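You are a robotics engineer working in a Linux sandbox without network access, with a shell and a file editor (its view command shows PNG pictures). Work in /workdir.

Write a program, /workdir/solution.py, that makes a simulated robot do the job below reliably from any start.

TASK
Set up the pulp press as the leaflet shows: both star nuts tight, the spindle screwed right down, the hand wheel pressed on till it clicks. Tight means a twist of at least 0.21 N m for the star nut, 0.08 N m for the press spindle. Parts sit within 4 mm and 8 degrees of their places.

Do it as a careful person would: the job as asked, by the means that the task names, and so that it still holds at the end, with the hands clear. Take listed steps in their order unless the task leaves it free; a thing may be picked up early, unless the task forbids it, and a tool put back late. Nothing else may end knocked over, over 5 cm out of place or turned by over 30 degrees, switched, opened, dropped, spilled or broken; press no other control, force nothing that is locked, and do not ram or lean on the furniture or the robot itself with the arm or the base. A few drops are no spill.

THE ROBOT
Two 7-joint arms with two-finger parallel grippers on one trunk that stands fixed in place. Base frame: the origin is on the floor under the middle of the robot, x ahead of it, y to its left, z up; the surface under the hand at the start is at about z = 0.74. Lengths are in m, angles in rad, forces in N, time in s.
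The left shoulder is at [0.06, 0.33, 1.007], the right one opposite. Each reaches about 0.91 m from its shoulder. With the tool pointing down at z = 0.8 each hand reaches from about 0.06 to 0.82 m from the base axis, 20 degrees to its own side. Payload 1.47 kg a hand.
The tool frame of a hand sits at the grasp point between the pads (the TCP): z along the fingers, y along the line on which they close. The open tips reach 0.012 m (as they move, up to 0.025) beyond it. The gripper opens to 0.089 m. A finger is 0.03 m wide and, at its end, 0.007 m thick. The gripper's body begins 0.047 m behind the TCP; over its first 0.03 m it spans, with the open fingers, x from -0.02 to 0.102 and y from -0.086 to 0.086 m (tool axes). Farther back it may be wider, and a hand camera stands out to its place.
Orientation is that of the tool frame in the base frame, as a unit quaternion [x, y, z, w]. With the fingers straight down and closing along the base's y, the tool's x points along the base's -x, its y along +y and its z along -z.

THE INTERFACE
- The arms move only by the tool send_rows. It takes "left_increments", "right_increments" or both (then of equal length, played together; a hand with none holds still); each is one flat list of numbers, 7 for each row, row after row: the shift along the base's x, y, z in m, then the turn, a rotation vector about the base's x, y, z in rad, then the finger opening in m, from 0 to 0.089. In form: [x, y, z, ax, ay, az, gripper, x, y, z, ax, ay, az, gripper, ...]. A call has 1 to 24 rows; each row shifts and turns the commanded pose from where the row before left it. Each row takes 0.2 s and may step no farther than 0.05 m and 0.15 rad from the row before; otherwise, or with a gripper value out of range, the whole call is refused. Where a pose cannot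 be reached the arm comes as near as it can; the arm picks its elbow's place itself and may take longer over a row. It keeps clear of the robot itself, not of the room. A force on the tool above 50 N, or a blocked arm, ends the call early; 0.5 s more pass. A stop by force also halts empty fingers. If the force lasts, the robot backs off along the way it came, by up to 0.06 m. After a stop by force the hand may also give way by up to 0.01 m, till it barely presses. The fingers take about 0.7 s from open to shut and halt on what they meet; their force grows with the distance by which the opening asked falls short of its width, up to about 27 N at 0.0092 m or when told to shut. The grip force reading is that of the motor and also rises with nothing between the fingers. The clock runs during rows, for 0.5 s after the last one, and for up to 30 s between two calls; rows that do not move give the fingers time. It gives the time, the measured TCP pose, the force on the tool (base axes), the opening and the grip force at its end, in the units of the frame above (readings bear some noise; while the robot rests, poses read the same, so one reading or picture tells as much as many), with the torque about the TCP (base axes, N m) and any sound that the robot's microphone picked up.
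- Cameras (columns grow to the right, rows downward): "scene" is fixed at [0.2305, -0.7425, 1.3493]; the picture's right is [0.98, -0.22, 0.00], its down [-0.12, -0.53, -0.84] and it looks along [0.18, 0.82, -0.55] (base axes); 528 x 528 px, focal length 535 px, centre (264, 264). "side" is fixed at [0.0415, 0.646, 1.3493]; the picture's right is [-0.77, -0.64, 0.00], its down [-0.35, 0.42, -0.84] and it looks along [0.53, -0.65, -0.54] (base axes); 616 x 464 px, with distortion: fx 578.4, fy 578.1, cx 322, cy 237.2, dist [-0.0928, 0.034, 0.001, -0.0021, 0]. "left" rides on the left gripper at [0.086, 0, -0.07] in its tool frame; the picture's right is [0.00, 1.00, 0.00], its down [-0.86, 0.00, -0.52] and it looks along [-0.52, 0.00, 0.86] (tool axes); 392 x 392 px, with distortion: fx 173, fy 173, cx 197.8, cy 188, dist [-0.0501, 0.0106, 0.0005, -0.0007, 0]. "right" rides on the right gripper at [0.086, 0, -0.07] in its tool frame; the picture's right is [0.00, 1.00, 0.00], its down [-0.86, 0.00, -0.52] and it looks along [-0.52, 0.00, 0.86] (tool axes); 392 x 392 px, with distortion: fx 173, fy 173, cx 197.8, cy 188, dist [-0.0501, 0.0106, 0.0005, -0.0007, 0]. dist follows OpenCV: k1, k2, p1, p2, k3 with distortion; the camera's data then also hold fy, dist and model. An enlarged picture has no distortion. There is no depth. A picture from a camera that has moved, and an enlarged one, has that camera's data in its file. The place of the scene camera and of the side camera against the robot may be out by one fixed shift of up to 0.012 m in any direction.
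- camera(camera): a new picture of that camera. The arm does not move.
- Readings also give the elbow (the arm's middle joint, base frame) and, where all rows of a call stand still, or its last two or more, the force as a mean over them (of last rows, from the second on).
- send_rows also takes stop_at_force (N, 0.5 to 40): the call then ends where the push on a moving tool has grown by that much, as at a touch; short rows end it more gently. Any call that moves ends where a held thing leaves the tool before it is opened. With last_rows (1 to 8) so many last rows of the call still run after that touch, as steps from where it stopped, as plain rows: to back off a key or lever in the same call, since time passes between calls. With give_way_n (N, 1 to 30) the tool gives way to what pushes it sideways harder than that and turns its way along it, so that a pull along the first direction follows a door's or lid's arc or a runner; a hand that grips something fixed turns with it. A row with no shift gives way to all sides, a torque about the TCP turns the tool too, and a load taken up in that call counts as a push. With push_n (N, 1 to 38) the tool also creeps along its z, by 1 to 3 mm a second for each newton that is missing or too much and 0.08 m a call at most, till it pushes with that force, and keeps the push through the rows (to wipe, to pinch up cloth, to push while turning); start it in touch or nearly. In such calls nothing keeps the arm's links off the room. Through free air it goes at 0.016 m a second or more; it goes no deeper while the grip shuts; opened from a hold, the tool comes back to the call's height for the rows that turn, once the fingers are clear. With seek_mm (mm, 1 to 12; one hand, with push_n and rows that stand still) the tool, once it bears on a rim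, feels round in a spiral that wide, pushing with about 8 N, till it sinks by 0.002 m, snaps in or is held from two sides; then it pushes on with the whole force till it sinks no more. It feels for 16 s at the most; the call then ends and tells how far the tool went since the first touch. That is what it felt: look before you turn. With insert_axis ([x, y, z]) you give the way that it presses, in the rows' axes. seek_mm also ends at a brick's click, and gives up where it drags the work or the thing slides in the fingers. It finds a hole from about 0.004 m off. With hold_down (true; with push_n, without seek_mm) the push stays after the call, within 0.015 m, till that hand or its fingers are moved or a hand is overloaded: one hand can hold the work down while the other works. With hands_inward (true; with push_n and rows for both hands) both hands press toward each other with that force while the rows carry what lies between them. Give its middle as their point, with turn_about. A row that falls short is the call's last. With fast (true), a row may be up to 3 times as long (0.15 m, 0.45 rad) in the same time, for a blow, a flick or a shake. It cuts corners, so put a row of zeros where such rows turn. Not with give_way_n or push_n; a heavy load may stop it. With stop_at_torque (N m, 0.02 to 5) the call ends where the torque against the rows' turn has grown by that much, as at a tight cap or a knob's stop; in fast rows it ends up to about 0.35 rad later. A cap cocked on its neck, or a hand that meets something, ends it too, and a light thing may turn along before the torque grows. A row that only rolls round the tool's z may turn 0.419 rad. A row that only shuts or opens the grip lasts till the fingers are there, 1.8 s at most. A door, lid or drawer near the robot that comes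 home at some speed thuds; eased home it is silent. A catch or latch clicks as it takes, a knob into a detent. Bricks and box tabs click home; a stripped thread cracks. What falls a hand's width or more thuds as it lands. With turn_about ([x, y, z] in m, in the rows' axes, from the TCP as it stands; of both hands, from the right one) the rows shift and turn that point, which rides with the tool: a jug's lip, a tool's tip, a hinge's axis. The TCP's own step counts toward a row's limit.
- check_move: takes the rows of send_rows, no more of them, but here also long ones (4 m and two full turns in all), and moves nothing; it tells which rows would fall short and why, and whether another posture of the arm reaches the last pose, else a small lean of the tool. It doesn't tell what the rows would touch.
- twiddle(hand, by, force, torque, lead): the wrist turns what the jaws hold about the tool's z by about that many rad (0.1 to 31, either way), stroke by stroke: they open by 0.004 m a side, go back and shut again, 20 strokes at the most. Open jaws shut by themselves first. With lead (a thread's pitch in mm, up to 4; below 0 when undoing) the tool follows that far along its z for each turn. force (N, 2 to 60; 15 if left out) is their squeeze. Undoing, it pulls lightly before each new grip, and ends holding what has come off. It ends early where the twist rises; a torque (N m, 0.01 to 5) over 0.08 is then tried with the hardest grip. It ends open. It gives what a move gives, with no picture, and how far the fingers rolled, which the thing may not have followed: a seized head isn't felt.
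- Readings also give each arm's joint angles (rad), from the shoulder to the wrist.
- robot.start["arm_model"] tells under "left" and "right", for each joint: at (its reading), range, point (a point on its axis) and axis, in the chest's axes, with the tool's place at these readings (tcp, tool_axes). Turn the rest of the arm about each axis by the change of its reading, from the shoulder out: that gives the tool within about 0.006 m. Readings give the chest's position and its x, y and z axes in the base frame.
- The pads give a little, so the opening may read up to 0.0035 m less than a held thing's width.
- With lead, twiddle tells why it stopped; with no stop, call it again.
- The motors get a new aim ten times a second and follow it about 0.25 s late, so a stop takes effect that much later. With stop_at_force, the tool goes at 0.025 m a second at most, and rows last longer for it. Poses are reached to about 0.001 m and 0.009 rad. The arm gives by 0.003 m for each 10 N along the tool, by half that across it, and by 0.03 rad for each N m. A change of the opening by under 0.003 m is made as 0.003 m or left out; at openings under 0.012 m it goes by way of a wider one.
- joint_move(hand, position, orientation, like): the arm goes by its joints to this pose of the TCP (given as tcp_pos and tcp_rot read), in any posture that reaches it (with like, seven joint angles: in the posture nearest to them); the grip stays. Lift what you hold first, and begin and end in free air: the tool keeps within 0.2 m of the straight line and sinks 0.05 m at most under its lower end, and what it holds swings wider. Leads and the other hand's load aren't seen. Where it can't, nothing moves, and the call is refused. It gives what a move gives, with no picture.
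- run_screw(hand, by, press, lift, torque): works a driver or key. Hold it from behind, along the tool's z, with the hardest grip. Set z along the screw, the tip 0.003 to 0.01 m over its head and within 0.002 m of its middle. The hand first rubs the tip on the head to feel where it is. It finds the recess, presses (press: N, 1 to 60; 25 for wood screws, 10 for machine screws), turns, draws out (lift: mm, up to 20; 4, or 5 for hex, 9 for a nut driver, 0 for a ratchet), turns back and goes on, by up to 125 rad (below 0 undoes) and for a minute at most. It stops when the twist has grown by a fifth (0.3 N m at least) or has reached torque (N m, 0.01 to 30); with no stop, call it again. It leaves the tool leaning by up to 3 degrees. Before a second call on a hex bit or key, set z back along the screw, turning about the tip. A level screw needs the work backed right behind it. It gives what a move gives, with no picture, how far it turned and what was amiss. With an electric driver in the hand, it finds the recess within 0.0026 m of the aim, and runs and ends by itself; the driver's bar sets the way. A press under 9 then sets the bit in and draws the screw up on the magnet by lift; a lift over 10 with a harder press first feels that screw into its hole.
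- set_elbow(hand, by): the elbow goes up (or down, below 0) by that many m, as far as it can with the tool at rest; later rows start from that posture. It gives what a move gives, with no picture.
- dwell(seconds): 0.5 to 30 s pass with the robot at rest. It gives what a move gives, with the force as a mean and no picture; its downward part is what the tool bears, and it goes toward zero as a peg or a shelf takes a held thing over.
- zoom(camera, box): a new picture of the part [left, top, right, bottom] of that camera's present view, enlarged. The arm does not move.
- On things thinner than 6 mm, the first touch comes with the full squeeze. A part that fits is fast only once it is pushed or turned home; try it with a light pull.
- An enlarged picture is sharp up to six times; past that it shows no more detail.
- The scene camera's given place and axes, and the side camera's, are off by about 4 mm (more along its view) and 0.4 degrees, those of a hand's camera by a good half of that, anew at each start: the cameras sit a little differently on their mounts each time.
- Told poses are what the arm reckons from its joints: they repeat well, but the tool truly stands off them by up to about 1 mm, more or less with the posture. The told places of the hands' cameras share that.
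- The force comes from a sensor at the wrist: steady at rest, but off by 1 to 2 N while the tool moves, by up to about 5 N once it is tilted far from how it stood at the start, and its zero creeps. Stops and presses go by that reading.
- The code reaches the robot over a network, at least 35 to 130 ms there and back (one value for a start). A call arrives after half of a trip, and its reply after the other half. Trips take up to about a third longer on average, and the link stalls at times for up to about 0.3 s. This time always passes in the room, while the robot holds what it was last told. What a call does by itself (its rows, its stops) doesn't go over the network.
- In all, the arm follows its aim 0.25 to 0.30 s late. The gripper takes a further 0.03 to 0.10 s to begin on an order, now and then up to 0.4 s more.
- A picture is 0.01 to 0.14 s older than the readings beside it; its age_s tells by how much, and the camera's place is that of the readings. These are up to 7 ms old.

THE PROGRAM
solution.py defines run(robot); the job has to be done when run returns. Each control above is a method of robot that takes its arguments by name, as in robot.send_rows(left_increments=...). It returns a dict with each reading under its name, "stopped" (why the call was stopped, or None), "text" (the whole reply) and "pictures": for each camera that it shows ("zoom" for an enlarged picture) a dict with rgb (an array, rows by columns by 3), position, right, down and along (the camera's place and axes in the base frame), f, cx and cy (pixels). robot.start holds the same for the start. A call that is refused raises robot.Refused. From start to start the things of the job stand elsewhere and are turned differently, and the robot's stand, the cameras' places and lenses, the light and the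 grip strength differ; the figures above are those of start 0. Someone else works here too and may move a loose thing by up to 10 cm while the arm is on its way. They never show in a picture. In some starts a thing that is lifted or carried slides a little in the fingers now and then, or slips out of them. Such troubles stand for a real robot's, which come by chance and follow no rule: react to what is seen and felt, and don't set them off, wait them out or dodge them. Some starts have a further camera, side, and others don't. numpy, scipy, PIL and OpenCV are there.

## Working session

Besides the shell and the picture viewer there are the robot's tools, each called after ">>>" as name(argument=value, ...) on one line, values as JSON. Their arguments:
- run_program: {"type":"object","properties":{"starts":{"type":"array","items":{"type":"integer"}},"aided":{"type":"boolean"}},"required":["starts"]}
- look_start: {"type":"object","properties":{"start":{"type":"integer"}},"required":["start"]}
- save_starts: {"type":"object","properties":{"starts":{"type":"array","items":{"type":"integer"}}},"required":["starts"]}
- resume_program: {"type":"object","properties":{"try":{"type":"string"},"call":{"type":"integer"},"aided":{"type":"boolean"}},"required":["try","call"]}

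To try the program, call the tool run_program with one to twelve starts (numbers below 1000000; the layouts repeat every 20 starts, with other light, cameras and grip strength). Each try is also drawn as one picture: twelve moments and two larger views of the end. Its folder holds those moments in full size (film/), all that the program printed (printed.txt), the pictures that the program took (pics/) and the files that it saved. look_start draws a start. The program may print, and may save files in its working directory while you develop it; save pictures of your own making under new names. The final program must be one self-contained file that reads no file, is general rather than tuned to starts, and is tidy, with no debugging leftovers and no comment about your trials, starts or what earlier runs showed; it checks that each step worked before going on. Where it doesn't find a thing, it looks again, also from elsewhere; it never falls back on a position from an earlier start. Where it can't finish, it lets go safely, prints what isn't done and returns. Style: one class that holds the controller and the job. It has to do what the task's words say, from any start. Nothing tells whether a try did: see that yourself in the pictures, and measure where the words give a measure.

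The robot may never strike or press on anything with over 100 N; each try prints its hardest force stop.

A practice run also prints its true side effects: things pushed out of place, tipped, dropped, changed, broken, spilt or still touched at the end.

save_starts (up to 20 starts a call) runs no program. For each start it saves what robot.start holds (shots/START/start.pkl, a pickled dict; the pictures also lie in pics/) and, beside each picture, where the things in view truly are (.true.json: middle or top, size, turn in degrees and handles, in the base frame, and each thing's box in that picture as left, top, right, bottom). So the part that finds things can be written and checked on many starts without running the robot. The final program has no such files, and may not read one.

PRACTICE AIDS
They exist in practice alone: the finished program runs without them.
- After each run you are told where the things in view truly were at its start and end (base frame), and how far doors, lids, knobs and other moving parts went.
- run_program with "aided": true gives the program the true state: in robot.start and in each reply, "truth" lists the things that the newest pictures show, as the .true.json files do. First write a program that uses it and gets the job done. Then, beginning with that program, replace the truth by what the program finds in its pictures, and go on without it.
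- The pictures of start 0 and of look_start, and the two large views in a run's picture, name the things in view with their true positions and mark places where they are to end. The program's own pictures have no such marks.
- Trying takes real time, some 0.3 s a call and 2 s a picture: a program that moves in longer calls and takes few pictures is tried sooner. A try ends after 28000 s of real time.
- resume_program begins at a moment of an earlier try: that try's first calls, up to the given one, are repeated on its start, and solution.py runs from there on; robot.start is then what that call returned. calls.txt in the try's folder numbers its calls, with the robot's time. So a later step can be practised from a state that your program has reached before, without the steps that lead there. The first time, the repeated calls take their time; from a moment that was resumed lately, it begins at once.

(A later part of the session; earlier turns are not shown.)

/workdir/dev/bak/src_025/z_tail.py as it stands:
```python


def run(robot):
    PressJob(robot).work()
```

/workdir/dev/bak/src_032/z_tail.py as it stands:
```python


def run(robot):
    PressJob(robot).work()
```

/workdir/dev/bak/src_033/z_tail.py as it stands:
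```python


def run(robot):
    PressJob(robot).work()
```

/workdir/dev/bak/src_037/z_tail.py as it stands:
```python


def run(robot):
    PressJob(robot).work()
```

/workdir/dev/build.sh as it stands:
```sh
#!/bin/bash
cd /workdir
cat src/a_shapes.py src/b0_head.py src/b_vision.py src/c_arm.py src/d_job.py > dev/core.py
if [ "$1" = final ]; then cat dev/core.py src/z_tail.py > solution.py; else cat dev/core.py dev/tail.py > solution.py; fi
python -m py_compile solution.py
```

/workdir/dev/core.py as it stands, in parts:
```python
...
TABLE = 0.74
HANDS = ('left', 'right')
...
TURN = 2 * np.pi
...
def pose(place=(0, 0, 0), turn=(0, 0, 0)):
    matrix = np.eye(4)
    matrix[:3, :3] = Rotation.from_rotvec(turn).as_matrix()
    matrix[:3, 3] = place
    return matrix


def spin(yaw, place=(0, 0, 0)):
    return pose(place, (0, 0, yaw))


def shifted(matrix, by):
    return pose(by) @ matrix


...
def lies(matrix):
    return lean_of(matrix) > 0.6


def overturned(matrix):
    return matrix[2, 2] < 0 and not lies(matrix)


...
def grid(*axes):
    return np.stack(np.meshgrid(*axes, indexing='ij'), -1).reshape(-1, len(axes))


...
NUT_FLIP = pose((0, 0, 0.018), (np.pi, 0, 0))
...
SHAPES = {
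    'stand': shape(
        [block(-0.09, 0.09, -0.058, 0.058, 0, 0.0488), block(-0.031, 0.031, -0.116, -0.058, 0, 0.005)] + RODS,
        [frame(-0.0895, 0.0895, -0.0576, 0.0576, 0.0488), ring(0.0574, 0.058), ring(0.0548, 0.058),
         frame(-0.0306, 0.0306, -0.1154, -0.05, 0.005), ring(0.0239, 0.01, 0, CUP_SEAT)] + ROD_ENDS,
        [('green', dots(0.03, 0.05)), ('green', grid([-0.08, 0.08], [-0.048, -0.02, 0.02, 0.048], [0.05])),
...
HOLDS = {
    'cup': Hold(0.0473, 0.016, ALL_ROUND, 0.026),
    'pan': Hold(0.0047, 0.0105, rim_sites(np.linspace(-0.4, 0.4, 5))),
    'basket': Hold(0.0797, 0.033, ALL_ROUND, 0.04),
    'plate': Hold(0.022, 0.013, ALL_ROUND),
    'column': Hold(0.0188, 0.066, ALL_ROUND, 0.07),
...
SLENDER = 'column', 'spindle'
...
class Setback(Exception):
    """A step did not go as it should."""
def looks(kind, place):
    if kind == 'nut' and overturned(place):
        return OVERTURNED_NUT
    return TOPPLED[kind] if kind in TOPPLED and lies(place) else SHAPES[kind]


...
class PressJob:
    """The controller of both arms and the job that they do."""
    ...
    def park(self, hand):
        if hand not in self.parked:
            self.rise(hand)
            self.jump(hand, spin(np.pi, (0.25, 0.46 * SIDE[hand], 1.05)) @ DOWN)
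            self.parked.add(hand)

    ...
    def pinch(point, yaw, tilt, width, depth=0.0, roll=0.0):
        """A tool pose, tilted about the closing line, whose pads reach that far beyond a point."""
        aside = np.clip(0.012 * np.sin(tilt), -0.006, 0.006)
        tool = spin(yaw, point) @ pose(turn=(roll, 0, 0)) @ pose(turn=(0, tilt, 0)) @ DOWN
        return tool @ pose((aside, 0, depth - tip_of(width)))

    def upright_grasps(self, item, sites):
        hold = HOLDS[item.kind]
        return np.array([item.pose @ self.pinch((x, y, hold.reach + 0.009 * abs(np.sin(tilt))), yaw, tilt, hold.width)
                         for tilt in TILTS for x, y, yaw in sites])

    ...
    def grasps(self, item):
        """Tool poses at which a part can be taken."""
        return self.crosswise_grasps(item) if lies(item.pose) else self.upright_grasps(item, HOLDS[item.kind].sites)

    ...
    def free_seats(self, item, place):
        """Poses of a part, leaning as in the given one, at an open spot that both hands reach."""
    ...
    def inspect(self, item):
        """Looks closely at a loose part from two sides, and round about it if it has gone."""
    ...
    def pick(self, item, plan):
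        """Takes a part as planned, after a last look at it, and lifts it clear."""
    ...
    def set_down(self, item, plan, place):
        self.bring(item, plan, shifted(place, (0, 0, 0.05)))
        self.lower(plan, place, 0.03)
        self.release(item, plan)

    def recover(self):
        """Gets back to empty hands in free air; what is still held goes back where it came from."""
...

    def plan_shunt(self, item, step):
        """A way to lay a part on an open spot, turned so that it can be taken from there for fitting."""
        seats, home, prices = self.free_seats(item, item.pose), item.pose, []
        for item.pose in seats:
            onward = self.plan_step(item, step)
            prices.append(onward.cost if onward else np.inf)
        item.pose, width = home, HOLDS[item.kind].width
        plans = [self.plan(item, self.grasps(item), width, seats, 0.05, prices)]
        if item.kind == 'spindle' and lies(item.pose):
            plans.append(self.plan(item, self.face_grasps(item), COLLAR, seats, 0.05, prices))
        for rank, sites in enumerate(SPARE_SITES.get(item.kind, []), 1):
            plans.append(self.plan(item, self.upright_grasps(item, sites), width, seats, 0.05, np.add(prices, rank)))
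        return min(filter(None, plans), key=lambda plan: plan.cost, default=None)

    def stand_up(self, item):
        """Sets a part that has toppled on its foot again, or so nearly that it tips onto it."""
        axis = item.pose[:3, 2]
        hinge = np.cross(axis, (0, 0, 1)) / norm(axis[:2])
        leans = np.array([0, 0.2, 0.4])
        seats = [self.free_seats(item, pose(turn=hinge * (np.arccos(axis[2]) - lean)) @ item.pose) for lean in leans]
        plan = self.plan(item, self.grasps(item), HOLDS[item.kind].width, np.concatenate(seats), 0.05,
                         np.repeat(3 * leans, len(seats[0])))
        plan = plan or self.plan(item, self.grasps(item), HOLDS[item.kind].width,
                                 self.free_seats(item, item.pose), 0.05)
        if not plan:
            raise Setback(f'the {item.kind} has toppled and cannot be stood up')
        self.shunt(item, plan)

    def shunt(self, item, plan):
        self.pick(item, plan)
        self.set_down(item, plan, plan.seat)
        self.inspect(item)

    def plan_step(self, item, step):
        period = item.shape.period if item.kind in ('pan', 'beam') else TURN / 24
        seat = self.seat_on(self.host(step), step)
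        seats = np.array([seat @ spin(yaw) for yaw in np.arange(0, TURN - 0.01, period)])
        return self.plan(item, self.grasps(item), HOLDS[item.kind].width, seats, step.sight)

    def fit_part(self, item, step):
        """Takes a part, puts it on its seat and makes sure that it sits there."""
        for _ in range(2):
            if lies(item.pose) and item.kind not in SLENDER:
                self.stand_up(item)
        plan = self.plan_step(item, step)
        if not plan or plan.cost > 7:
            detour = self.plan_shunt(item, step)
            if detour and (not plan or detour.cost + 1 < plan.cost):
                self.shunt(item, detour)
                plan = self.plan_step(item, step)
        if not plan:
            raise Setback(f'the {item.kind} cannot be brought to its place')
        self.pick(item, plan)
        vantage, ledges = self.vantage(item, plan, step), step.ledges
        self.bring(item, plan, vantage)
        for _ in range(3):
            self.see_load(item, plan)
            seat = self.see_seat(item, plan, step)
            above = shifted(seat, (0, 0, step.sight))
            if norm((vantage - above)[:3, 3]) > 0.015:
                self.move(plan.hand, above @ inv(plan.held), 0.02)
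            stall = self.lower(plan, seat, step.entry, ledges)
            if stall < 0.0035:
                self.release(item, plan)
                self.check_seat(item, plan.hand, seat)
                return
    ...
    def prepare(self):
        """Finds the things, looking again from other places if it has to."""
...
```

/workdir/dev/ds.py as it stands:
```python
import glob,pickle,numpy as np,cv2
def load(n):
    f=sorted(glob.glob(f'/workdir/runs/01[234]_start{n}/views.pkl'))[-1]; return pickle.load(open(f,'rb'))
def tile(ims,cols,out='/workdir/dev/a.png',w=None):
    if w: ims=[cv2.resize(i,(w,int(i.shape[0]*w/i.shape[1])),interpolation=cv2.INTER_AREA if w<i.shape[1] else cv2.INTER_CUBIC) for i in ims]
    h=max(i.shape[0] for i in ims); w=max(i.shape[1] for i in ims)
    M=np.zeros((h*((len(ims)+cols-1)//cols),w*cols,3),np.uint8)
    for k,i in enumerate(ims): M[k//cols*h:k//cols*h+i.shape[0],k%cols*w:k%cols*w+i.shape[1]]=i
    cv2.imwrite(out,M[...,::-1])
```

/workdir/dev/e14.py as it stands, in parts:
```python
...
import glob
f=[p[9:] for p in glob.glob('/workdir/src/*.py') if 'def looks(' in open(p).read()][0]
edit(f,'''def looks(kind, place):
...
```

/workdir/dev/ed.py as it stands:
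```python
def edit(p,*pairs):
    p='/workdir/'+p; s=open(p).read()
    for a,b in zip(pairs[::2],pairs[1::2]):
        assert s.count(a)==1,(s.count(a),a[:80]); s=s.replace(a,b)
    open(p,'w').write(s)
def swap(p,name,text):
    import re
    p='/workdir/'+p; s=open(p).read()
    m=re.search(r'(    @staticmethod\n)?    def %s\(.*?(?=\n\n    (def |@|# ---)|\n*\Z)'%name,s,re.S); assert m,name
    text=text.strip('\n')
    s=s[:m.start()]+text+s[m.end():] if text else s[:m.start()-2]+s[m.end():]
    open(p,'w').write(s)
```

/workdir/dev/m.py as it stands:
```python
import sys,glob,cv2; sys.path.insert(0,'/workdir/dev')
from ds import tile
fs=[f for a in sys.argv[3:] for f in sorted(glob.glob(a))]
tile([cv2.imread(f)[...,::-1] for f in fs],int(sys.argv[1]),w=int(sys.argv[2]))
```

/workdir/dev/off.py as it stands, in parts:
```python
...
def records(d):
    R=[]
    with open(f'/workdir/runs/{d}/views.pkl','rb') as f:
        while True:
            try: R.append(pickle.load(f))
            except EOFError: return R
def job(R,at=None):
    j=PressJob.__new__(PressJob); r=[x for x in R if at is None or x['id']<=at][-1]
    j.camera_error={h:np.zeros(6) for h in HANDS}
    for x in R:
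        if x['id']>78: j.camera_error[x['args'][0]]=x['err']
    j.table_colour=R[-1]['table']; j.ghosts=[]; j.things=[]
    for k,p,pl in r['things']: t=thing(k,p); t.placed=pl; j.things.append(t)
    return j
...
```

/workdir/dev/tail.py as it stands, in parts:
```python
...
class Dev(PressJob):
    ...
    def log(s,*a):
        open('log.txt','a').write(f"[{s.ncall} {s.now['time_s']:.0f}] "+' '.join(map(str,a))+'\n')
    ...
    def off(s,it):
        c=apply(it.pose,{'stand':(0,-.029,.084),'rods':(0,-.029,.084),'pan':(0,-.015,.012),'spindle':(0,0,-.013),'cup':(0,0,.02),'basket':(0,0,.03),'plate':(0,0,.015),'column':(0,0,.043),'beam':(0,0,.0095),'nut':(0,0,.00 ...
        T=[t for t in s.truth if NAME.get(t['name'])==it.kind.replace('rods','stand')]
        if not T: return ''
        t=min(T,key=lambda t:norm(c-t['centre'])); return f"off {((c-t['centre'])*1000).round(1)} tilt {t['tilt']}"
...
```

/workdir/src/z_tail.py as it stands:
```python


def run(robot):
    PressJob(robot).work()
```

View /workdir/dev/a.png

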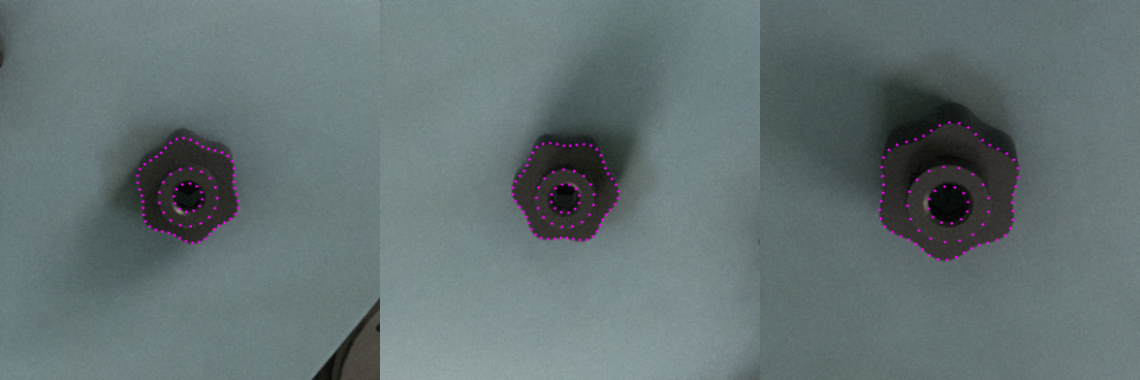

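```bash
cd /workdir/dev && cat > e15.py <<'E'
from ed import *
import glob
def where(t): return [p[9:] for p in glob.glob('/workdir/src/*.py') if t in open(p).read()][0]
swap(where('def stand_up('),'stand_up','''
    def stand_up(self, item):
        """Sets a part that has toppled on its foot again, or so nearly that it tips onto it. One that
        stands on its head comes half of the way, onto its side."""
        if overturned(item.pose):
            choices = [(lean, pose(turn=(np.pi / 2 - lean, 0, 0)) @ spin(yaw) @ NUT_FLIP)
                       for lean, yaw in grid([0, 0.2], np.arange(6) * TURN / 6)]
        else:
            axis = item.pose[:3, 2]
            hinge = np.cross(axis, (0, 0, 1)) / norm(axis[:2])
            choices = [(lean, pose(turn=hinge * (np.arccos(axis[2]) - lean)) @ item.pose) for lean in (0, 0.2, 0.4)]
        seats = [self.free_seats(item, place) for _, place in choices]
        plan = self.plan(item, self.grasps(item), HOLDS[item.kind].width, np.concatenate(seats), 0.05,
                         np.repeat([3 * lean for lean, _ in choices], len(seats[0])))
        plan = plan or self.plan(item, self.grasps(item), HOLDS[item.kind].width,
                                 self.free_seats(item, item.pose), 0.05)
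        if not plan:
            raise Setback(f'the {item.kind} has toppled and cannot be stood up')
        self.shunt(item, plan)
''')
edit(where('def fit_part('),'''        for _ in range(2):
            if lies(item.pose) and item.kind not in SLENDER:
''','''        for _ in range(3):
            if overturned(item.pose) or (lies(item.pose) and item.kind not in SLENDER):
''')
edit(where('def upright_grasps('),'''        hold = HOLDS[item.kind]
        return np.array([item.pose @ self.pinch(''','''        hold, base = HOLDS[item.kind], item.pose @ NUT_FLIP if overturned(item.pose) else item.pose
        return np.array([base @ self.pinch(''')
E
python e15.py && cat > flip.py <<'E'

def work(s):
    s.prepare()
    for it in [t for t in s.things if t.kind=='nut']:
        W=HOLDS['nut'].width
        for a in range(8):
            try:
                if a: s.inspect(it)
                if overturned(it.pose): break
                if lies(it.pose):
                    ax=it.pose[:3,2]; h=np.cross(ax,(0,0,-1))/norm(ax[:2])
                    seats=np.concatenate([s.free_seats(it,pose(turn=h*(np.arccos(-ax[2])-l))@it.pose) for l in (0,.3)])
                else: seats=np.concatenate([s.free_seats(it,pose(turn=(1.5,0,0))@spin(y)) for y in np.arange(6)*TURN/6])
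                plan=s.plan(it,s.grasps(it),W,seats,.05)
                if not plan: s.log('no harness plan'); break
                s.pick(it,plan); s.set_down(it,plan,plan.seat)
            except Setback: s.recover()
        s.log('HARNESS DONE overturned',overturned(it.pose)); it.pose=spin(0,(*it.pose[:2,3]+(.02,-.03),TABLE)); it.shape=SHAPES['nut']
        for a in range(5):
            try:
                s.inspect(it)
                for _ in range(3):
                    if overturned(it.pose) or lies(it.pose): s.log('STANDUP',overturned(it.pose)); s.stand_up(it)
                break
            except Setback: s.recover()
        s.log('RESULT up',round(it.pose[2,2],2),s.off(it))
    for h in HANDS: s.park(h)
Dev.work=work
E
cd .. && dev/build.sh && cat dev/flip.py >> solution.py && awk 'length>120' dev/core.py | wc -l
```

```text
0
```

>>> run_program(starts=[126,139,130,111], aided=true)

```text
start 126: the program ran to its end; ended at 721 s after 460 calls; force stops 0; side effects: none; picture: runs/038_start126/film.png
truly, at the start (base frame, m): press stand middle [0.686, 0.025, 0.824], turned -160.0 degrees; catch cup middle [0.465, 0.265, 0.76], turned -98.0 degrees; spouted pan middle [0.744, 0.235, 0.752], turned 61.0 degrees; pulp basket middle [0.574, 0.25, 0.77], turned -106.0 degrees; pressing plate middle [0.507, 0.082, 0.755], turned -88.0 degrees; press column middle [0.742, -0.164, 0.793], turned -76.0 degrees; press column middle [0.684, -0.178, 0.793], turned -76.0 degrees; press beam middle [0.422, -0.023, 0.749], turned -97.0 degrees; star nut middle [0.532, -0.145, 0.749], turned 112.0 degrees; star nut middle [0.471, -0.203, 0.749], turned 156.0 degrees; press spindle middle [0.61, -0.212, 0.762], turned 64.0 degrees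; hand wheel middle [0.55, -0.225, 0.748], turned 90.0 degrees; kale shot bottle middle [0.53, -0.345, 0.78], turned -95.0 degrees; ginger shot bottle middle [0.61, -0.345, 0.78], turned -85.0 degrees; carrot shot bottle middle [0.53, -0.42, 0.78], turned -100.0 degrees; pear shot bottle middle [0.61, -0.42, 0.78], turned -90.0 degrees
truly, at the end (base frame, m): press stand middle [0.686, 0.025, 0.824], turned -160.0 degrees; catch cup middle [0.465, 0.265, 0.76], turned -98.0 degrees; spouted pan middle [0.744, 0.235, 0.752], turned 61.0 degrees; pulp basket middle [0.574, 0.25, 0.77], turned -106.0 degrees; pressing plate middle [0.507, 0.083, 0.755], turned -88.0 degrees; press column middle [0.742, -0.164, 0.793], turned -76.0 degrees; press column middle [0.684, -0.178, 0.793], turned -76.0 degrees; press beam middle [0.422, -0.023, 0.749], turned -97.0 degrees; star nut middle [0.519, -0.074, 0.749], turned 75.0 degrees; star nut middle [0.516, 0.053, 0.754], turned 173.0 degrees; press spindle middle [0.61, -0.212, 0.762], turned 64.0 degrees; hand wheel middle [0.55, -0.225, 0.748], turned 90.0 degrees; carrot shot bottle middle [0.53, -0.42, 0.78], turned -100.0 degrees; kale shot bottle middle [0.53, -0.345, 0.78], turned -95.0 degrees

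start 139: the program ran to its end; ended at 601 s after 367 calls; force stops 0; side effects: none; picture: runs/038_start139/film.png
truly, at the start (base frame, m): press stand middle [0.382, 0.113, 0.824], turned -95.0 degrees; catch cup middle [0.229, 0.371, 0.76], turned -105.0 degrees; spouted pan middle [0.469, 0.29, 0.752], turned -100.0 degrees; pulp basket middle [0.334, 0.363, 0.77], turned -88.0 degrees; pressing plate middle [0.238, 0.268, 0.755], turned -96.0 degrees; press column middle [0.513, -0.074, 0.793], turned -105.0 degrees; press column middle [0.455, -0.058, 0.793], turned -105.0 degrees; press beam middle [0.24, 0.065, 0.749], turned -85.0 degrees; star nut middle [0.319, -0.017, 0.749], turned 87.0 degrees; star nut middle [0.254, -0.068, 0.749], turned -18.0 degrees; press spindle middle [0.369, -0.115, 0.752], turned 44.0 degrees; hand wheel middle [0.412, -0.163, 0.748], turned -95.0 degrees; peg board middle [0.455, -0.058, 0.76], turned -105.0 degrees; beet shot bottle middle [0.49, -0.245, 0.78], turned -75.0 degrees; ginger shot bottle middle [0.41, -0.245, 0.78], turned -85.0 degrees; kale shot bottle middle [0.33, -0.245, 0.78], turned -95.0 degrees
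truly, at the end (base frame, m): press stand middle [0.382, 0.113, 0.824], turned -95.0 degrees; catch cup middle [0.229, 0.371, 0.76], turned -105.0 degrees; spouted pan middle [0.469, 0.29, 0.752], turned -100.0 degrees; pulp basket middle [0.334, 0.363, 0.77], turned -88.0 degrees; pressing plate middle [0.238, 0.268, 0.755], turned -96.0 degrees; press column middle [0.513, -0.074, 0.793], turned -105.0 degrees; press column middle [0.455, -0.058, 0.793], turned -105.0 degrees; press beam middle [0.24, 0.065, 0.749], turned -85.0 degrees; star nut middle [0.546, 0.038, 0.749], turned -121.0 degrees; star nut middle [0.303, -0.12, 0.749], turned 28.0 degrees; press spindle middle [0.369, -0.115, 0.752], turned 44.0 degrees; hand wheel middle [0.412, -0.163, 0.748], turned -95.0 degrees; carrot shot bottle middle [0.33, -0.32, 0.78], turned -100.0 degrees; shot rack middle [0.42, -0.48, 0.757], turned -90.0 degrees; pear shot bottle middle [0.41, -0.32, 0.78], turned -90.0 degrees; kale shot bottle middle [0.33, -0.245, 0.78], turned -95.0 degrees

start 130: the program ran to its end; ended at 641 s after 410 calls; force stops 0; side effects: none; picture: runs/038_start130/film.png
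truly, at the start (base frame, m): press stand middle [0.436, 0.043, 0.824], turned 8.0 degrees; catch cup middle [0.591, 0.115, 0.76], turned 89.0 degrees; spouted pan middle [0.472, 0.235, 0.752], turned -169.0 degrees; pulp basket middle [0.355, 0.22, 0.77], turned -90.0 degrees; pressing plate middle [0.245, 0.149, 0.755], turned 176.0 degrees; press column middle [0.525, -0.145, 0.793], turned -90.0 degrees; press column middle [0.465, -0.145, 0.793], turned -90.0 degrees; press beam middle [0.238, -0.024, 0.749], turned -77.0 degrees; star nut middle [0.329, -0.112, 0.749], turned -177.0 degrees; star nut middle [0.321, -0.194, 0.749], turned 162.0 degrees; press spindle middle [0.5, -0.077, 0.752], turned 59.0 degrees; hand wheel middle [0.463, -0.259, 0.748], turned 100.0 degrees; peg board middle [0.465, -0.145, 0.76], turned -90.0 degrees; ginger shot bottle middle [0.41, -0.345, 0.78], turned -85.0 degrees; beet shot bottle middle [0.49, -0.345, 0.78], turned -75.0 degrees; kale shot bottle middle [0.33, -0.345, 0.78], turned -95.0 degrees
truly, at the end (base frame, m):

start 111: the program ran to its end; ended at 638 s after 390 calls; force stops 0; side effects: none; picture: runs/038_start111/film.png
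truly, at the start (base frame, m): press stand middle [0.453, -0.08, 0.824], turned -90.0 degrees; catch cup middle [0.284, 0.097, 0.76], turned -14.0 degrees; spouted pan middle [0.559, 0.115, 0.752], turned 32.0 degrees; pulp basket middle [0.411, 0.088, 0.77], turned -90.0 degrees; pressing plate middle [0.608, -0.05, 0.755], turned 114.0 degrees; press column middle [0.611, -0.246, 0.793], turned -91.0 degrees; press column middle [0.551, -0.245, 0.793], turned -91.0 degrees; press beam middle [0.304, -0.04, 0.749], turned 104.0 degrees; star nut middle [0.368, -0.231, 0.749], turned 77.0 degrees; star nut middle [0.291, -0.256, 0.749], turned -79.0 degrees; press spindle middle [0.529, -0.194, 0.752], turned 80.0 degrees; hand wheel middle [0.387, -0.318, 0.748], turned -173.0 degrees; kale shot bottle middle [0.38, -0.445, 0.78], turned -95.0 degrees; ginger shot bottle middle [0.46, -0.445, 0.78], turned -85.0 degrees; peg board middle [0.551, -0.245, 0.76], turned -91.0 degrees; beet shot bottle middle [0.54, -0.445, 0.78], turned -75.0 degrees
truly, at the end (base frame, m): press stand middle [0.453, -0.08, 0.824], turned -90.0 degrees; catch cup middle [0.284, 0.097, 0.76], turned -14.0 degrees; spouted pan middle [0.559, 0.115, 0.752], turned 32.0 degrees; pulp basket middle [0.411, 0.088, 0.77], turned -90.0 degrees; pressing plate middle [0.608, -0.05, 0.755], turned 114.0 degrees; press column middle [0.611, -0.246, 0.793], turned -91.0 degrees; press column middle [0.551, -0.245, 0.793], turned -91.0 degrees; press beam middle [0.304, -0.04, 0.749], turned 104.0 degrees; star nut middle [0.309, -0.278, 0.749], turned -46.0 degrees; star nut middle [0.31, -0.197, 0.749], turned -146.0 degrees; press spindle middle [0.529, -0.194, 0.752], turned 80.0 degrees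; hand wheel middle [0.387, -0.318, 0.748], turned -173.0 degrees; kale shot bottle middle [0.38, -0.445, 0.78], turned -95.0 degrees; carrot shot bottle middle [0.38, -0.52, 0.78], turned -100.0 degrees; ginger shot bottle middle [0.46, -0.445, 0.78], turned -85.0 degrees; pear shot bottle middle [0.46, -0.52, 0.78], turned -90.0 degrees
```

```bash
cd /workdir && for d in runs/038_*; do echo $d; grep -E "HARNESS|STANDUP|RESULT|SETBACK|no harness|PICK|look nut" $d/log.txt | sed -E 's/^\[[0-9]+ ([0-9]+)\]/\1/; s/look nut q ([0-9.]+).* tilt ([0-9]+)/q\1:t\2/; s/look nut q ([0-9.]+).*/q\1/; s/PICK nut ([lr])[a-z]+ w [0-9.]+ tilt ([0-9]+) ([0-9]+) cost ([0-9.]+).*/P\1(\2,\3,c\4)/' | cut -d' ' -f2- | cut -c1-70 | tr '\n' '|'; echo; done
```

```text
runs/038_start111
Pl(34,52,c9.2)|q0.73:t90|Pr(47,28,c5.8)|q0.88:t180|HARNESS DONE overturned True|q0.43:t180|q0.81:t180|q0.88:t180|STANDUP True|Pr(34,44,c5.6)|q0.70:t90|STANDUP False|Pr(47,21,c4.9)|q0.89:t0|RESULT up 1.0 off [0.2 1.4 0. ] tilt 0|Pl(34,52,c8.4)|q0.72:t90|Pr(47,28,c5.6)|q0.85:t164|HARNESS DONE overturned True|q0.34:t164|q0.78:t164|q0.77:t164|STANDUP True|Pr(34,44,c5.8)|q0.69:t90|STANDUP False|Pr(47,21,c4.8)|q0.90:t0|RESULT up 1.0 off [0.4 1.8 0. ] tilt 0|
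runs/038_start126
Pr(34,52,c5.9)|SETBACK the right hand did not get there (stopped in row 6 (right hand|q0.01:t0|q0.39:t0|SETBACK the nut is not where it seemed to be|q0.01:t0|q0.13:t0|SETBACK the nut is not where it seemed to be|q0.01:t0|q0.30:t0|SETBACK the nut is not where it seemed to be|q0.01:t0|q0.36:t0|SETBACK the nut is not where it seemed to be|q0.01:t0|q0.18:t0|SETBACK the nut is not where it seemed to be|q0.01:t0|q0.24:t0|SETBACK the nut is not where it seemed to be|q0.01:t0|q0.40:t0|SETBACK the nut is not where it seemed to be|HARNESS DONE overturned False|q0.01:t0|q0.28:t0|SETBACK the nut is not where it seemed to be|q0.01:t0|q0.20:t0|SETBACK the nut is not where it seemed to be|q0.01:t0|q0.42:t0|SETBACK the nut is not where it seemed to be|q0.02:t0|q0.22:t0|SETBACK the nut is not where it seemed to be|q0.01:t0|q0.19:t0|SETBACK the nut is not where it seemed to be|RESULT up 1.0 off [-41.3 -87.8   0. ] tilt 0|Pr(34,52,c5.4)|q0.71:t90|Pr(47,28,c3.8)|q0.82:t180|HARNESS DONE overturned True|q0.45:t180|q0.77:t180|q0.83:t180|STANDUP True|Pr(34,44,c5.2)|q0.66:t90|STANDUP False|Pl(47,22,c5.1)|q0.90:t0|RESULT up 1.0 off [0.2 1.2 0. ] tilt 0|
runs/038_start130
Pl(34,52,c9.4)|SETBACK the left hand does not hold the part|q0.01:t0|q0.81:t0|q0.87:t0|Pl(34,52,c9.3)|SETBACK the left hand did not get there (stopped in row 21 (left hand)|q0.01:t180|q0.72:t180|q0.69:t180|HARNESS DONE overturned True|q0.37:t180|q0.72:t180|q0.67:t180|STANDUP True|Pr(34,44,c5.9)|SETBACK the right hand did not get there (stopped in row 5 (right hand|q0.72:t180|STANDUP True|Pl(34,44,c12.1)|SETBACK joint_move was refused: it found no way there; nothing moved|q0.78:t180|STANDUP True|Pl(34,44,c15.1)|SETBACK joint_move was refused: it found no way there; nothing moved|q0.73:t180|STANDUP True|Pl(34,44,c18.1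)|SETBACK joint_move was refused: it found no way there; nothing moved|q0.75:t180|STANDUP True|Pl(34,44,c21.1)|SETBACK joint_move was refused: it found no way there; nothing moved|RESULT up -1.0 off [ 20.4  -2.7 -40. ] tilt 180|Pl(34,52,c8.7)|SETBACK the left hand did not get there (stopped in row 5 (left hand):|q0.31:t0|q0.80:t0|q0.81:t0|HARNESS DONE overturned True|q0.47:t0|q0.76:t0|q0.83:t0|STANDUP True|Pl(26,53,c13.2)|q0.67:t180|STANDUP False|Pr(11,11,c0.7)|q0.69:t180|STANDUP False|Pr(11,11,c0.7)|q0.71:t180|RESULT up 0.01 off [ 93.5  68.  -33.5] tilt 180|
runs/038_start139
Pl(34,52,c7.3)|q0.68:t90|no harness plan|HARNESS DONE overturned False|q0.02:t90|q0.61:t90|q0.67:t90|STANDUP False|Pl(47,22,c5.5)|q0.91:t0|RESULT up 1.0 off [0.  0.4 0. ] tilt 0|Pl(34,52,c5.9)|SETBACK the left hand does not hold the part|q0.02:t0|q0.85:t0|q0.92:t0|Pl(34,52,c6.2)|q0.65:t90|Pl(47,29,c5.2)|q0.84:t164|HARNESS DONE overturned True|q0.40:t164|q0.78:t164|q0.87:t164|STANDUP True|Pr(34,44,c5.5)|q0.64:t90|STANDUP False|Pr(47,22,c5.3)|q0.91:t0|RESULT up 1.0 off [-0.4  1.2  0. ] tilt 0|
```

```bash
cd /workdir && grep -E "HARNESS|STANDUP|RESULT|SETBACK|PICK|look nut|lower|last nut" runs/038_start130/log.txt | sed -n '8,70p' | cut -c1-135 | sed 's/  */ /g'; cd runs/038_start130 && python ../../dev/m.py 6 220 $(ls f*_look_nut.jpg | tail -18)
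```

```text
[123 202] last nut q 0.94 [ 0.253 -0.1403 0.74 ] d [ 1.7 -1.4 0. ] rot [ 0. 0. -0.9] off [ 0. -2.3 0. ] tilt 0
[130 217] SETBACK the left hand did not get there (stopped in row 21 (left hand): the held thing left the to
[141 232] look nut q 0.01 [ 0.2943 -0.2472 0.74 ] d [-0.3 0.4 0. ] rot [0. 0. 0.3] off [80.3 59.8 0. ] tilt 180
[150 243] look nut q 0.72 [ 0.2125 -0.3085 0.758 ] d [-0.1 -1.4 0. ] rot [-0. 0. 0.1] off [-1.5 -1.5 0. ] tilt 180
[159 258] look nut q 0.69 [ 0.2121 -0.3075 0.758 ] d [-1.4 -0.1 0. ] rot [-0. -0. -1.3] off [-1.9 -0.5 0. ] tilt 180
[159 258] HARNESS DONE overturned True
[169 272] look nut q 0.37 [ 0.2179 -0.3142 0.74 ] d [-0.2 1.3 0. ] rot [0. 0. 0.6] off [ 3.9 -7.2 0. ] tilt 180
[178 284] look nut q 0.72 [ 0.2124 -0.3075 0.758 ] d [-0.7 -0.5 0. ] rot [ 0. 0. -4.2] off [-1.6 -0.5 0. ] tilt 180
[187 299] look nut q 0.67 [ 0.212 -0.3079 0.758 ] d [0.1 0.2 0. ] rot [ 0. 0. -2.8] off [-2. -0.9 0. ] tilt 180
[187 299] STANDUP True
[187 299] PICK nut right w 0.031 tilt 34 44 cost 5.9 [ 0.212 -0.3079 0.758 ] -> [ 0.2953 -0.2318 0.758 ]
[192 308] last nut q 0.84 [ 0.212 -0.3079 0.758 ] d [-0. -0.1 0. ] rot [0. 0. 0.1] off [-2. -0.9 0. ] tilt 180
[198 318] SETBACK the right hand did not get there (stopped in row 5 (right hand): the held thing left the t
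[208 330] look nut q 0.72 [ 0.2343 -0.31 0.758 ] d [ 0.4 -0. 0. ] rot [ 0. 0. -1.4] off [ 20.3 -3. -40. ] tilt 180
[208 330] STANDUP True
[208 330] PICK nut left w 0.031 tilt 34 44 cost 12.1 [ 0.2343 -0.31 0.758 ] -> [ 0.3 -0.2306 0.758 ]
[211 335] SETBACK joint_move was refused: it found no way there; nothing moved
[221 347] look nut q 0.78 [ 0.2346 -0.31 0.758 ] d [0. 0. 0.] rot [0. 0. 0.] off [ 20.6 -3. -40. ] tilt 180
[221 347] STANDUP True
[221 347] PICK nut left w 0.031 tilt 34 44 cost 15.1 [ 0.2346 -0.31 0.758 ] -> [ 0.3 -0.2306 0.758 ]
[224 353] SETBACK joint_move was refused: it found no way there; nothing moved
[234 366] look nut q 0.73 [ 0.2343 -0.3096 0.758 ] d [0. 0. 0.] rot [0. 0. 0.] off [ 20.3 -2.6 -40. ] tilt 180
[234 366] STANDUP True
[234 366] PICK nut left w 0.031 tilt 34 44 cost 18.1 [ 0.2343 -0.3096 0.758 ] -> [ 0.3 -0.2306 0.758 ]
[237 372] SETBACK joint_move was refused: it found no way there; nothing moved
[247 384] look nut q 0.75 [ 0.2344 -0.3097 0.758 ] d [-0.9 -1.1 0. ] rot [ 0. -0. -2.4] off [ 20.4 -2.7 -40. ] tilt 180
[247 384] STANDUP True
[247 384] PICK nut left w 0.031 tilt 34 44 cost 21.1 [ 0.2344 -0.3097 0.758 ] -> [ 0.3 -0.2306 0.758 ]
[250 390] SETBACK joint_move was refused: it found no way there; nothing moved
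[250 390] RESULT up -1.0 off [ 20.4 -2.7 -40. ] tilt 180
[250 390] PICK nut left w 0.031 tilt 34 52 cost 8.7 [ 0.3275 -0.1139 0.74 ] -> [ 0.31 -0.249 0.7546]
[254 400] last nut q 0.93 [ 0.3277 -0.1142 0.74 ] d [ 0.2 -0.3 0. ] rot [0. 0. 0.9] off [-1.3 -2.2 0. ] tilt 0
[259 408] SETBACK the left hand did not get there (stopped in row 5 (left hand): the held thing left the too
[270 424] look nut q 0.31 [ 0.2938 -0.0917 0.7532] d [-0.6 -0. -1.6] rot [-1.4 -1.5 -2.1] off [-26.4 18.4 4.5] tilt 0
[279 438] look nut q 0.80 [ 0.2873 -0.0923 0.758 ] d [-0.4 -1.1 0. ] rot [0. 0. 1.9] off [-41.7 19.7 0. ] tilt 0
[288 451] look nut q 0.81 [ 0.2879 -0.0923 0.758 ] d [0. 0. 0.] rot [0. 0. 0.] off [-41.1 19.7 0. ] tilt 0
[288 451] HARNESS DONE overturned True
[298 464] look nut q 0.47 [ 0.2771 -0.0907 0.7543] d [-0.5 0. -0.5] rot [-1.2 -2.5 -1.6] off [-46.6 14. 5.7] tilt 0
[307 479] look nut q 0.76 [ 0.2872 -0.0923 0.758 ] d [-0.1 -0.5 0. ] rot [ 0. -0. -2.] off [-41.8 19.7 0. ] tilt 0
[316 491] look nut q 0.83 [ 0.2876 -0.0922 0.758 ] d [0. 0. 0.] rot [0. 0. 0.] off [-41.4 19.8 0. ] tilt 0
[316 491] STANDUP True
[316 491] PICK nut left w 0.031 tilt 26 53 cost 13.2 [ 0.2876 -0.0922 0.758 ] -> [ 0.3018 -0.2353 0.758 ]
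[322 503] last nut q 0.83 [ 0.2888 -0.0909 0.758 ] d [1.3 1.4 0. ] rot [ 0. 0. -1.4] off [-40.2 21.1 0. ] tilt 0
[335 532] lower True [] miss [ 1.2 -0.7 -1.6] F [0.7, 1.0, 3.1]
[348 550] look nut q 0.67 [ 0.3026 -0.2373 0.7562] d [-0.4 -1.3 1.4] rot [-1.3 0.2 2.8] off [ 96.4 65.2 -32.7] tilt 180
[348 550] STANDUP False
[348 550] PICK nut right w 0.031 tilt 11 11 cost 0.7 [ 0.3026 -0.2373 0.7562] -> [ 0.3049 -0.2302 0.7546]
[353 555] last nut q 0.72 [ 0.3028 -0.237 0.7562] d [0.2 0.3 0. ] rot [-0.3 -0.3 0.3] off [ 96.6 65.6 -32.7] tilt 180
[366 576] lower True [] miss [0.5 0. 1.6] F [-0.3, -0.2, 0.1]
[378 594] look nut q 0.69 [ 0.3041 -0.2317 0.7568] d [0. 0. 0.] rot [0. 0. 0.] off [ 94.5 67.4 -32.1] tilt 180
[378 594] STANDUP False
[378 594] PICK nut right w 0.031 tilt 11 11 cost 0.7 [ 0.3041 -0.2317 0.7568] -> [ 0.3041 -0.2306 0.7546]
[383 601] last nut q 0.72 [ 0.3043 -0.2311 0.7568] d [ 0.2 0.7 -0. ] rot [-0.5 -0.2 0.4] off [ 94.8 68.1 -32.1] tilt 180
[396 621] lower True [] miss [0.5 0.6 2.4] F [0.0, 0.0, 0.3]
[408 638] look nut q 0.71 [ 0.3031 -0.2312 0.7553] d [ 0.3 -0.7 0.5] rot [-0.6 -0.6 0.4] off [ 93.5 68. -33.5] tilt 180
[408 638] RESULT up 0.01 off [ 93.5 68. -33.5] tilt 180
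```

View /workdir/dev/a.png

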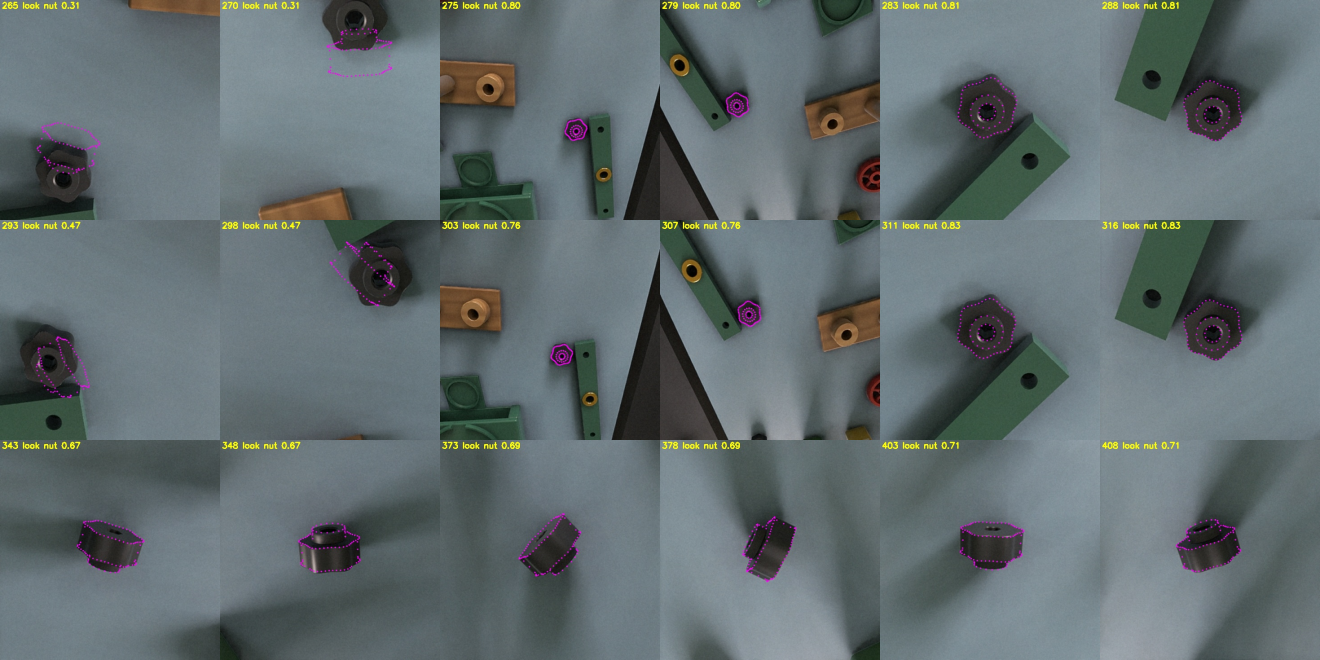

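```bash
cd /workdir/dev && cat > e16.py <<'E'
from ed import *
f='src/d_job.py'
edit(f,'''    def plan_shunt(self, item, step):
        """A way to lay a part on an open spot, turned so that it can be taken from there for fitting."""
''','''    def plan_shunt(self, item, planner):
        """A way to lay a part on an open spot, turned so that the planner can go on from there."""
''','onward = self.plan_step(item, step)','onward = planner(item)',
'''        for _ in range(3):
            if overturned(item.pose) or''','''        for _ in range(5):
            if overturned(item.pose) or''',
'''        if not plan or plan.cost > 7:
            detour = self.plan_shunt(item, step)
            if detour and (not plan or detour.cost + 1 < plan.cost):
                self.shunt(item, detour)
                plan = self.plan_step(item, step)
''','''        detour = self.plan_detour(item, plan, lambda part: self.plan_step(part, step))
        if detour:
            self.shunt(item, detour)
            plan = self.plan_step(item, step)
''')
swap(f,'stand_up','''
    def plan_detour(self, item, plan, planner):
        """A move to an open spot, if the planner's plan from where the part is now is missing or much worse."""
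        detour = self.plan_shunt(item, planner) if not plan or plan.cost > 7 else None
        return detour if detour and (not plan or detour.cost + 1 < plan.cost) else None

    def plan_stand_up(self, item):
        """A way to set a toppled part on its foot again, or so nearly that it tips onto it. One that
        stands on its head comes half of the way, onto its side."""
        if overturned(item.pose):
            choices = [(lean, pose(turn=(np.pi / 2 - lean, 0, 0)) @ spin(yaw) @ NUT_FLIP)
                       for lean, yaw in grid([0, 0.2], np.arange(6) * TURN / 6)]
        else:
            axis = item.pose[:3, 2]
            hinge = np.cross(axis, (0, 0, 1)) / norm(axis[:2])
            choices = [(lean, pose(turn=hinge * (np.arccos(axis[2]) - lean)) @ item.pose) for lean in (0, 0.2, 0.4)]
        seats = [self.free_seats(item, place) for _, place in choices]
        return self.plan(item, self.grasps(item), HOLDS[item.kind].width, np.concatenate(seats), 0.05,
                         np.repeat([3 * lean for lean, _ in choices], len(seats[0])))

    def stand_up(self, item):
        """Brings a toppled part one move nearer to standing on its foot."""
        plan = self.plan_stand_up(item)
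        plan = self.plan_detour(item, plan, self.plan_stand_up) or plan
        if not plan:
            raise Setback(f'the {item.kind} has toppled and cannot be stood up')
        self.shunt(item, plan)
''')
E
grep -c "def plan_detour" ../src/d_job.py; python e16.py && sed -i 's/for _ in range(3):/for _ in range(5):/' flip.py && cd .. && dev/build.sh && cat dev/flip.py >> solution.py && awk 'length>120' dev/core.py | wc -l && cd dev && cat > r11.py <<'E'
import os; os.environ['OMP_NUM_THREADS']=os.environ['OPENBLAS_NUM_THREADS']='1'
from rp import *
import off,time
d='038_start130'; Rr=off.records(d); S=pickle.load(open(sorted(glob.glob(f'/workdir/runs/{d}/state*.pkl'))[0],'rb'))
tilt=lambda T:int(np.degrees(np.arccos(np.clip(-T[2,2],-1,1))))
for at,near in ((211+5,(.234,-.31)),(353,(.303,-.237))):
    j=PressJob(R); j.things=off.job(Rr,at).things; j.clutter=S['clutter']
    it=min((t for t in j.things if t.kind=='nut'),key=lambda t:norm(t.pose[:2,3]-near))
    for n in range(5):
        if not(overturned(it.pose) or lies(it.pose)): break
        t=time.time(); p=j.plan_stand_up(it); q=j.plan_detour(it,p,j.plan_stand_up); r=q or p
        print(at,it.pose[:3,3],'zz %.2f'%it.pose[2,2],'direct',p and (p.hand,round(p.cost,1)),'detour',q and (q.hand,round(q.cost,1)),'%.0fs'%(time.time()-t))
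        if not r: break
        s=r.seat; ax=s[:3,2]
        if abs(ax[2])<.5: s=shifted(pose(turn=np.cross(ax,ax*(1,1,0)/norm(ax[:2])))@shifted(s,-s[:3,3]),(*s[:2,3],.7548))
        elif ax[2]>0: s=spin(0,(*s[:2,3],TABLE))
        it.pose=s; it.shape=looks('nut',s)
E
python r11.py
```

```text
0
0
216 [ 0.234 -0.31   0.758] zz -1.00 direct ('left', np.float64(12.1)) detour ('right', np.float64(8.1)) 64s
216 [ 0.3   -0.24   0.758] zz -1.00 direct ('right', np.float64(5.6)) detour None 5s
216 [ 0.295 -0.232  0.755] zz -0.00 direct None detour ('right', np.float64(6.2)) 10s
216 [ 0.301 -0.251  0.755] zz -0.00 direct ('right', np.float64(4.9)) detour None 1s
353 [ 0.303 -0.237  0.756] zz 0.01 direct None detour ('right', np.float64(5.9)) 11s
353 [ 0.31  -0.251  0.755] zz 0.00 direct ('right', np.float64(4.9)) detour None 1s
```

```bash
cd /workdir; ls; cat dev/build.sh; wc -l src/*; ls dev/bak; ls runs | tail -20
```

```text
__pycache__
dev
pics
runs
shots
solution.py
src
start0
#!/bin/bash
cd /workdir
cat src/a_shapes.py src/b0_head.py src/b_vision.py src/c_arm.py src/d_job.py > dev/core.py
if [ "$1" = final ]; then cat dev/core.py src/z_tail.py > solution.py; else cat dev/core.py dev/tail.py > solution.py; fi
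python -m py_compile solution.py
  406 src/a_shapes.py
   38 src/b0_head.py
  322 src/b_vision.py
  283 src/c_arm.py
  544 src/d_job.py
    4 src/z_tail.py
 1597 total
core_034.py
final_026.py
final_034.py
final_037.py
src_018
src_022
src_024
src_025
src_032
src_033
src_037
035_start112
035_start113
035_start114
035_start117
036_start115
036_start116
036_start118
036_start119
037_start121
037_start126
037_start130
037_start132
037_start133
037_start134
037_start137
037_start139
038_start111
038_start126
038_start130
038_start139
```

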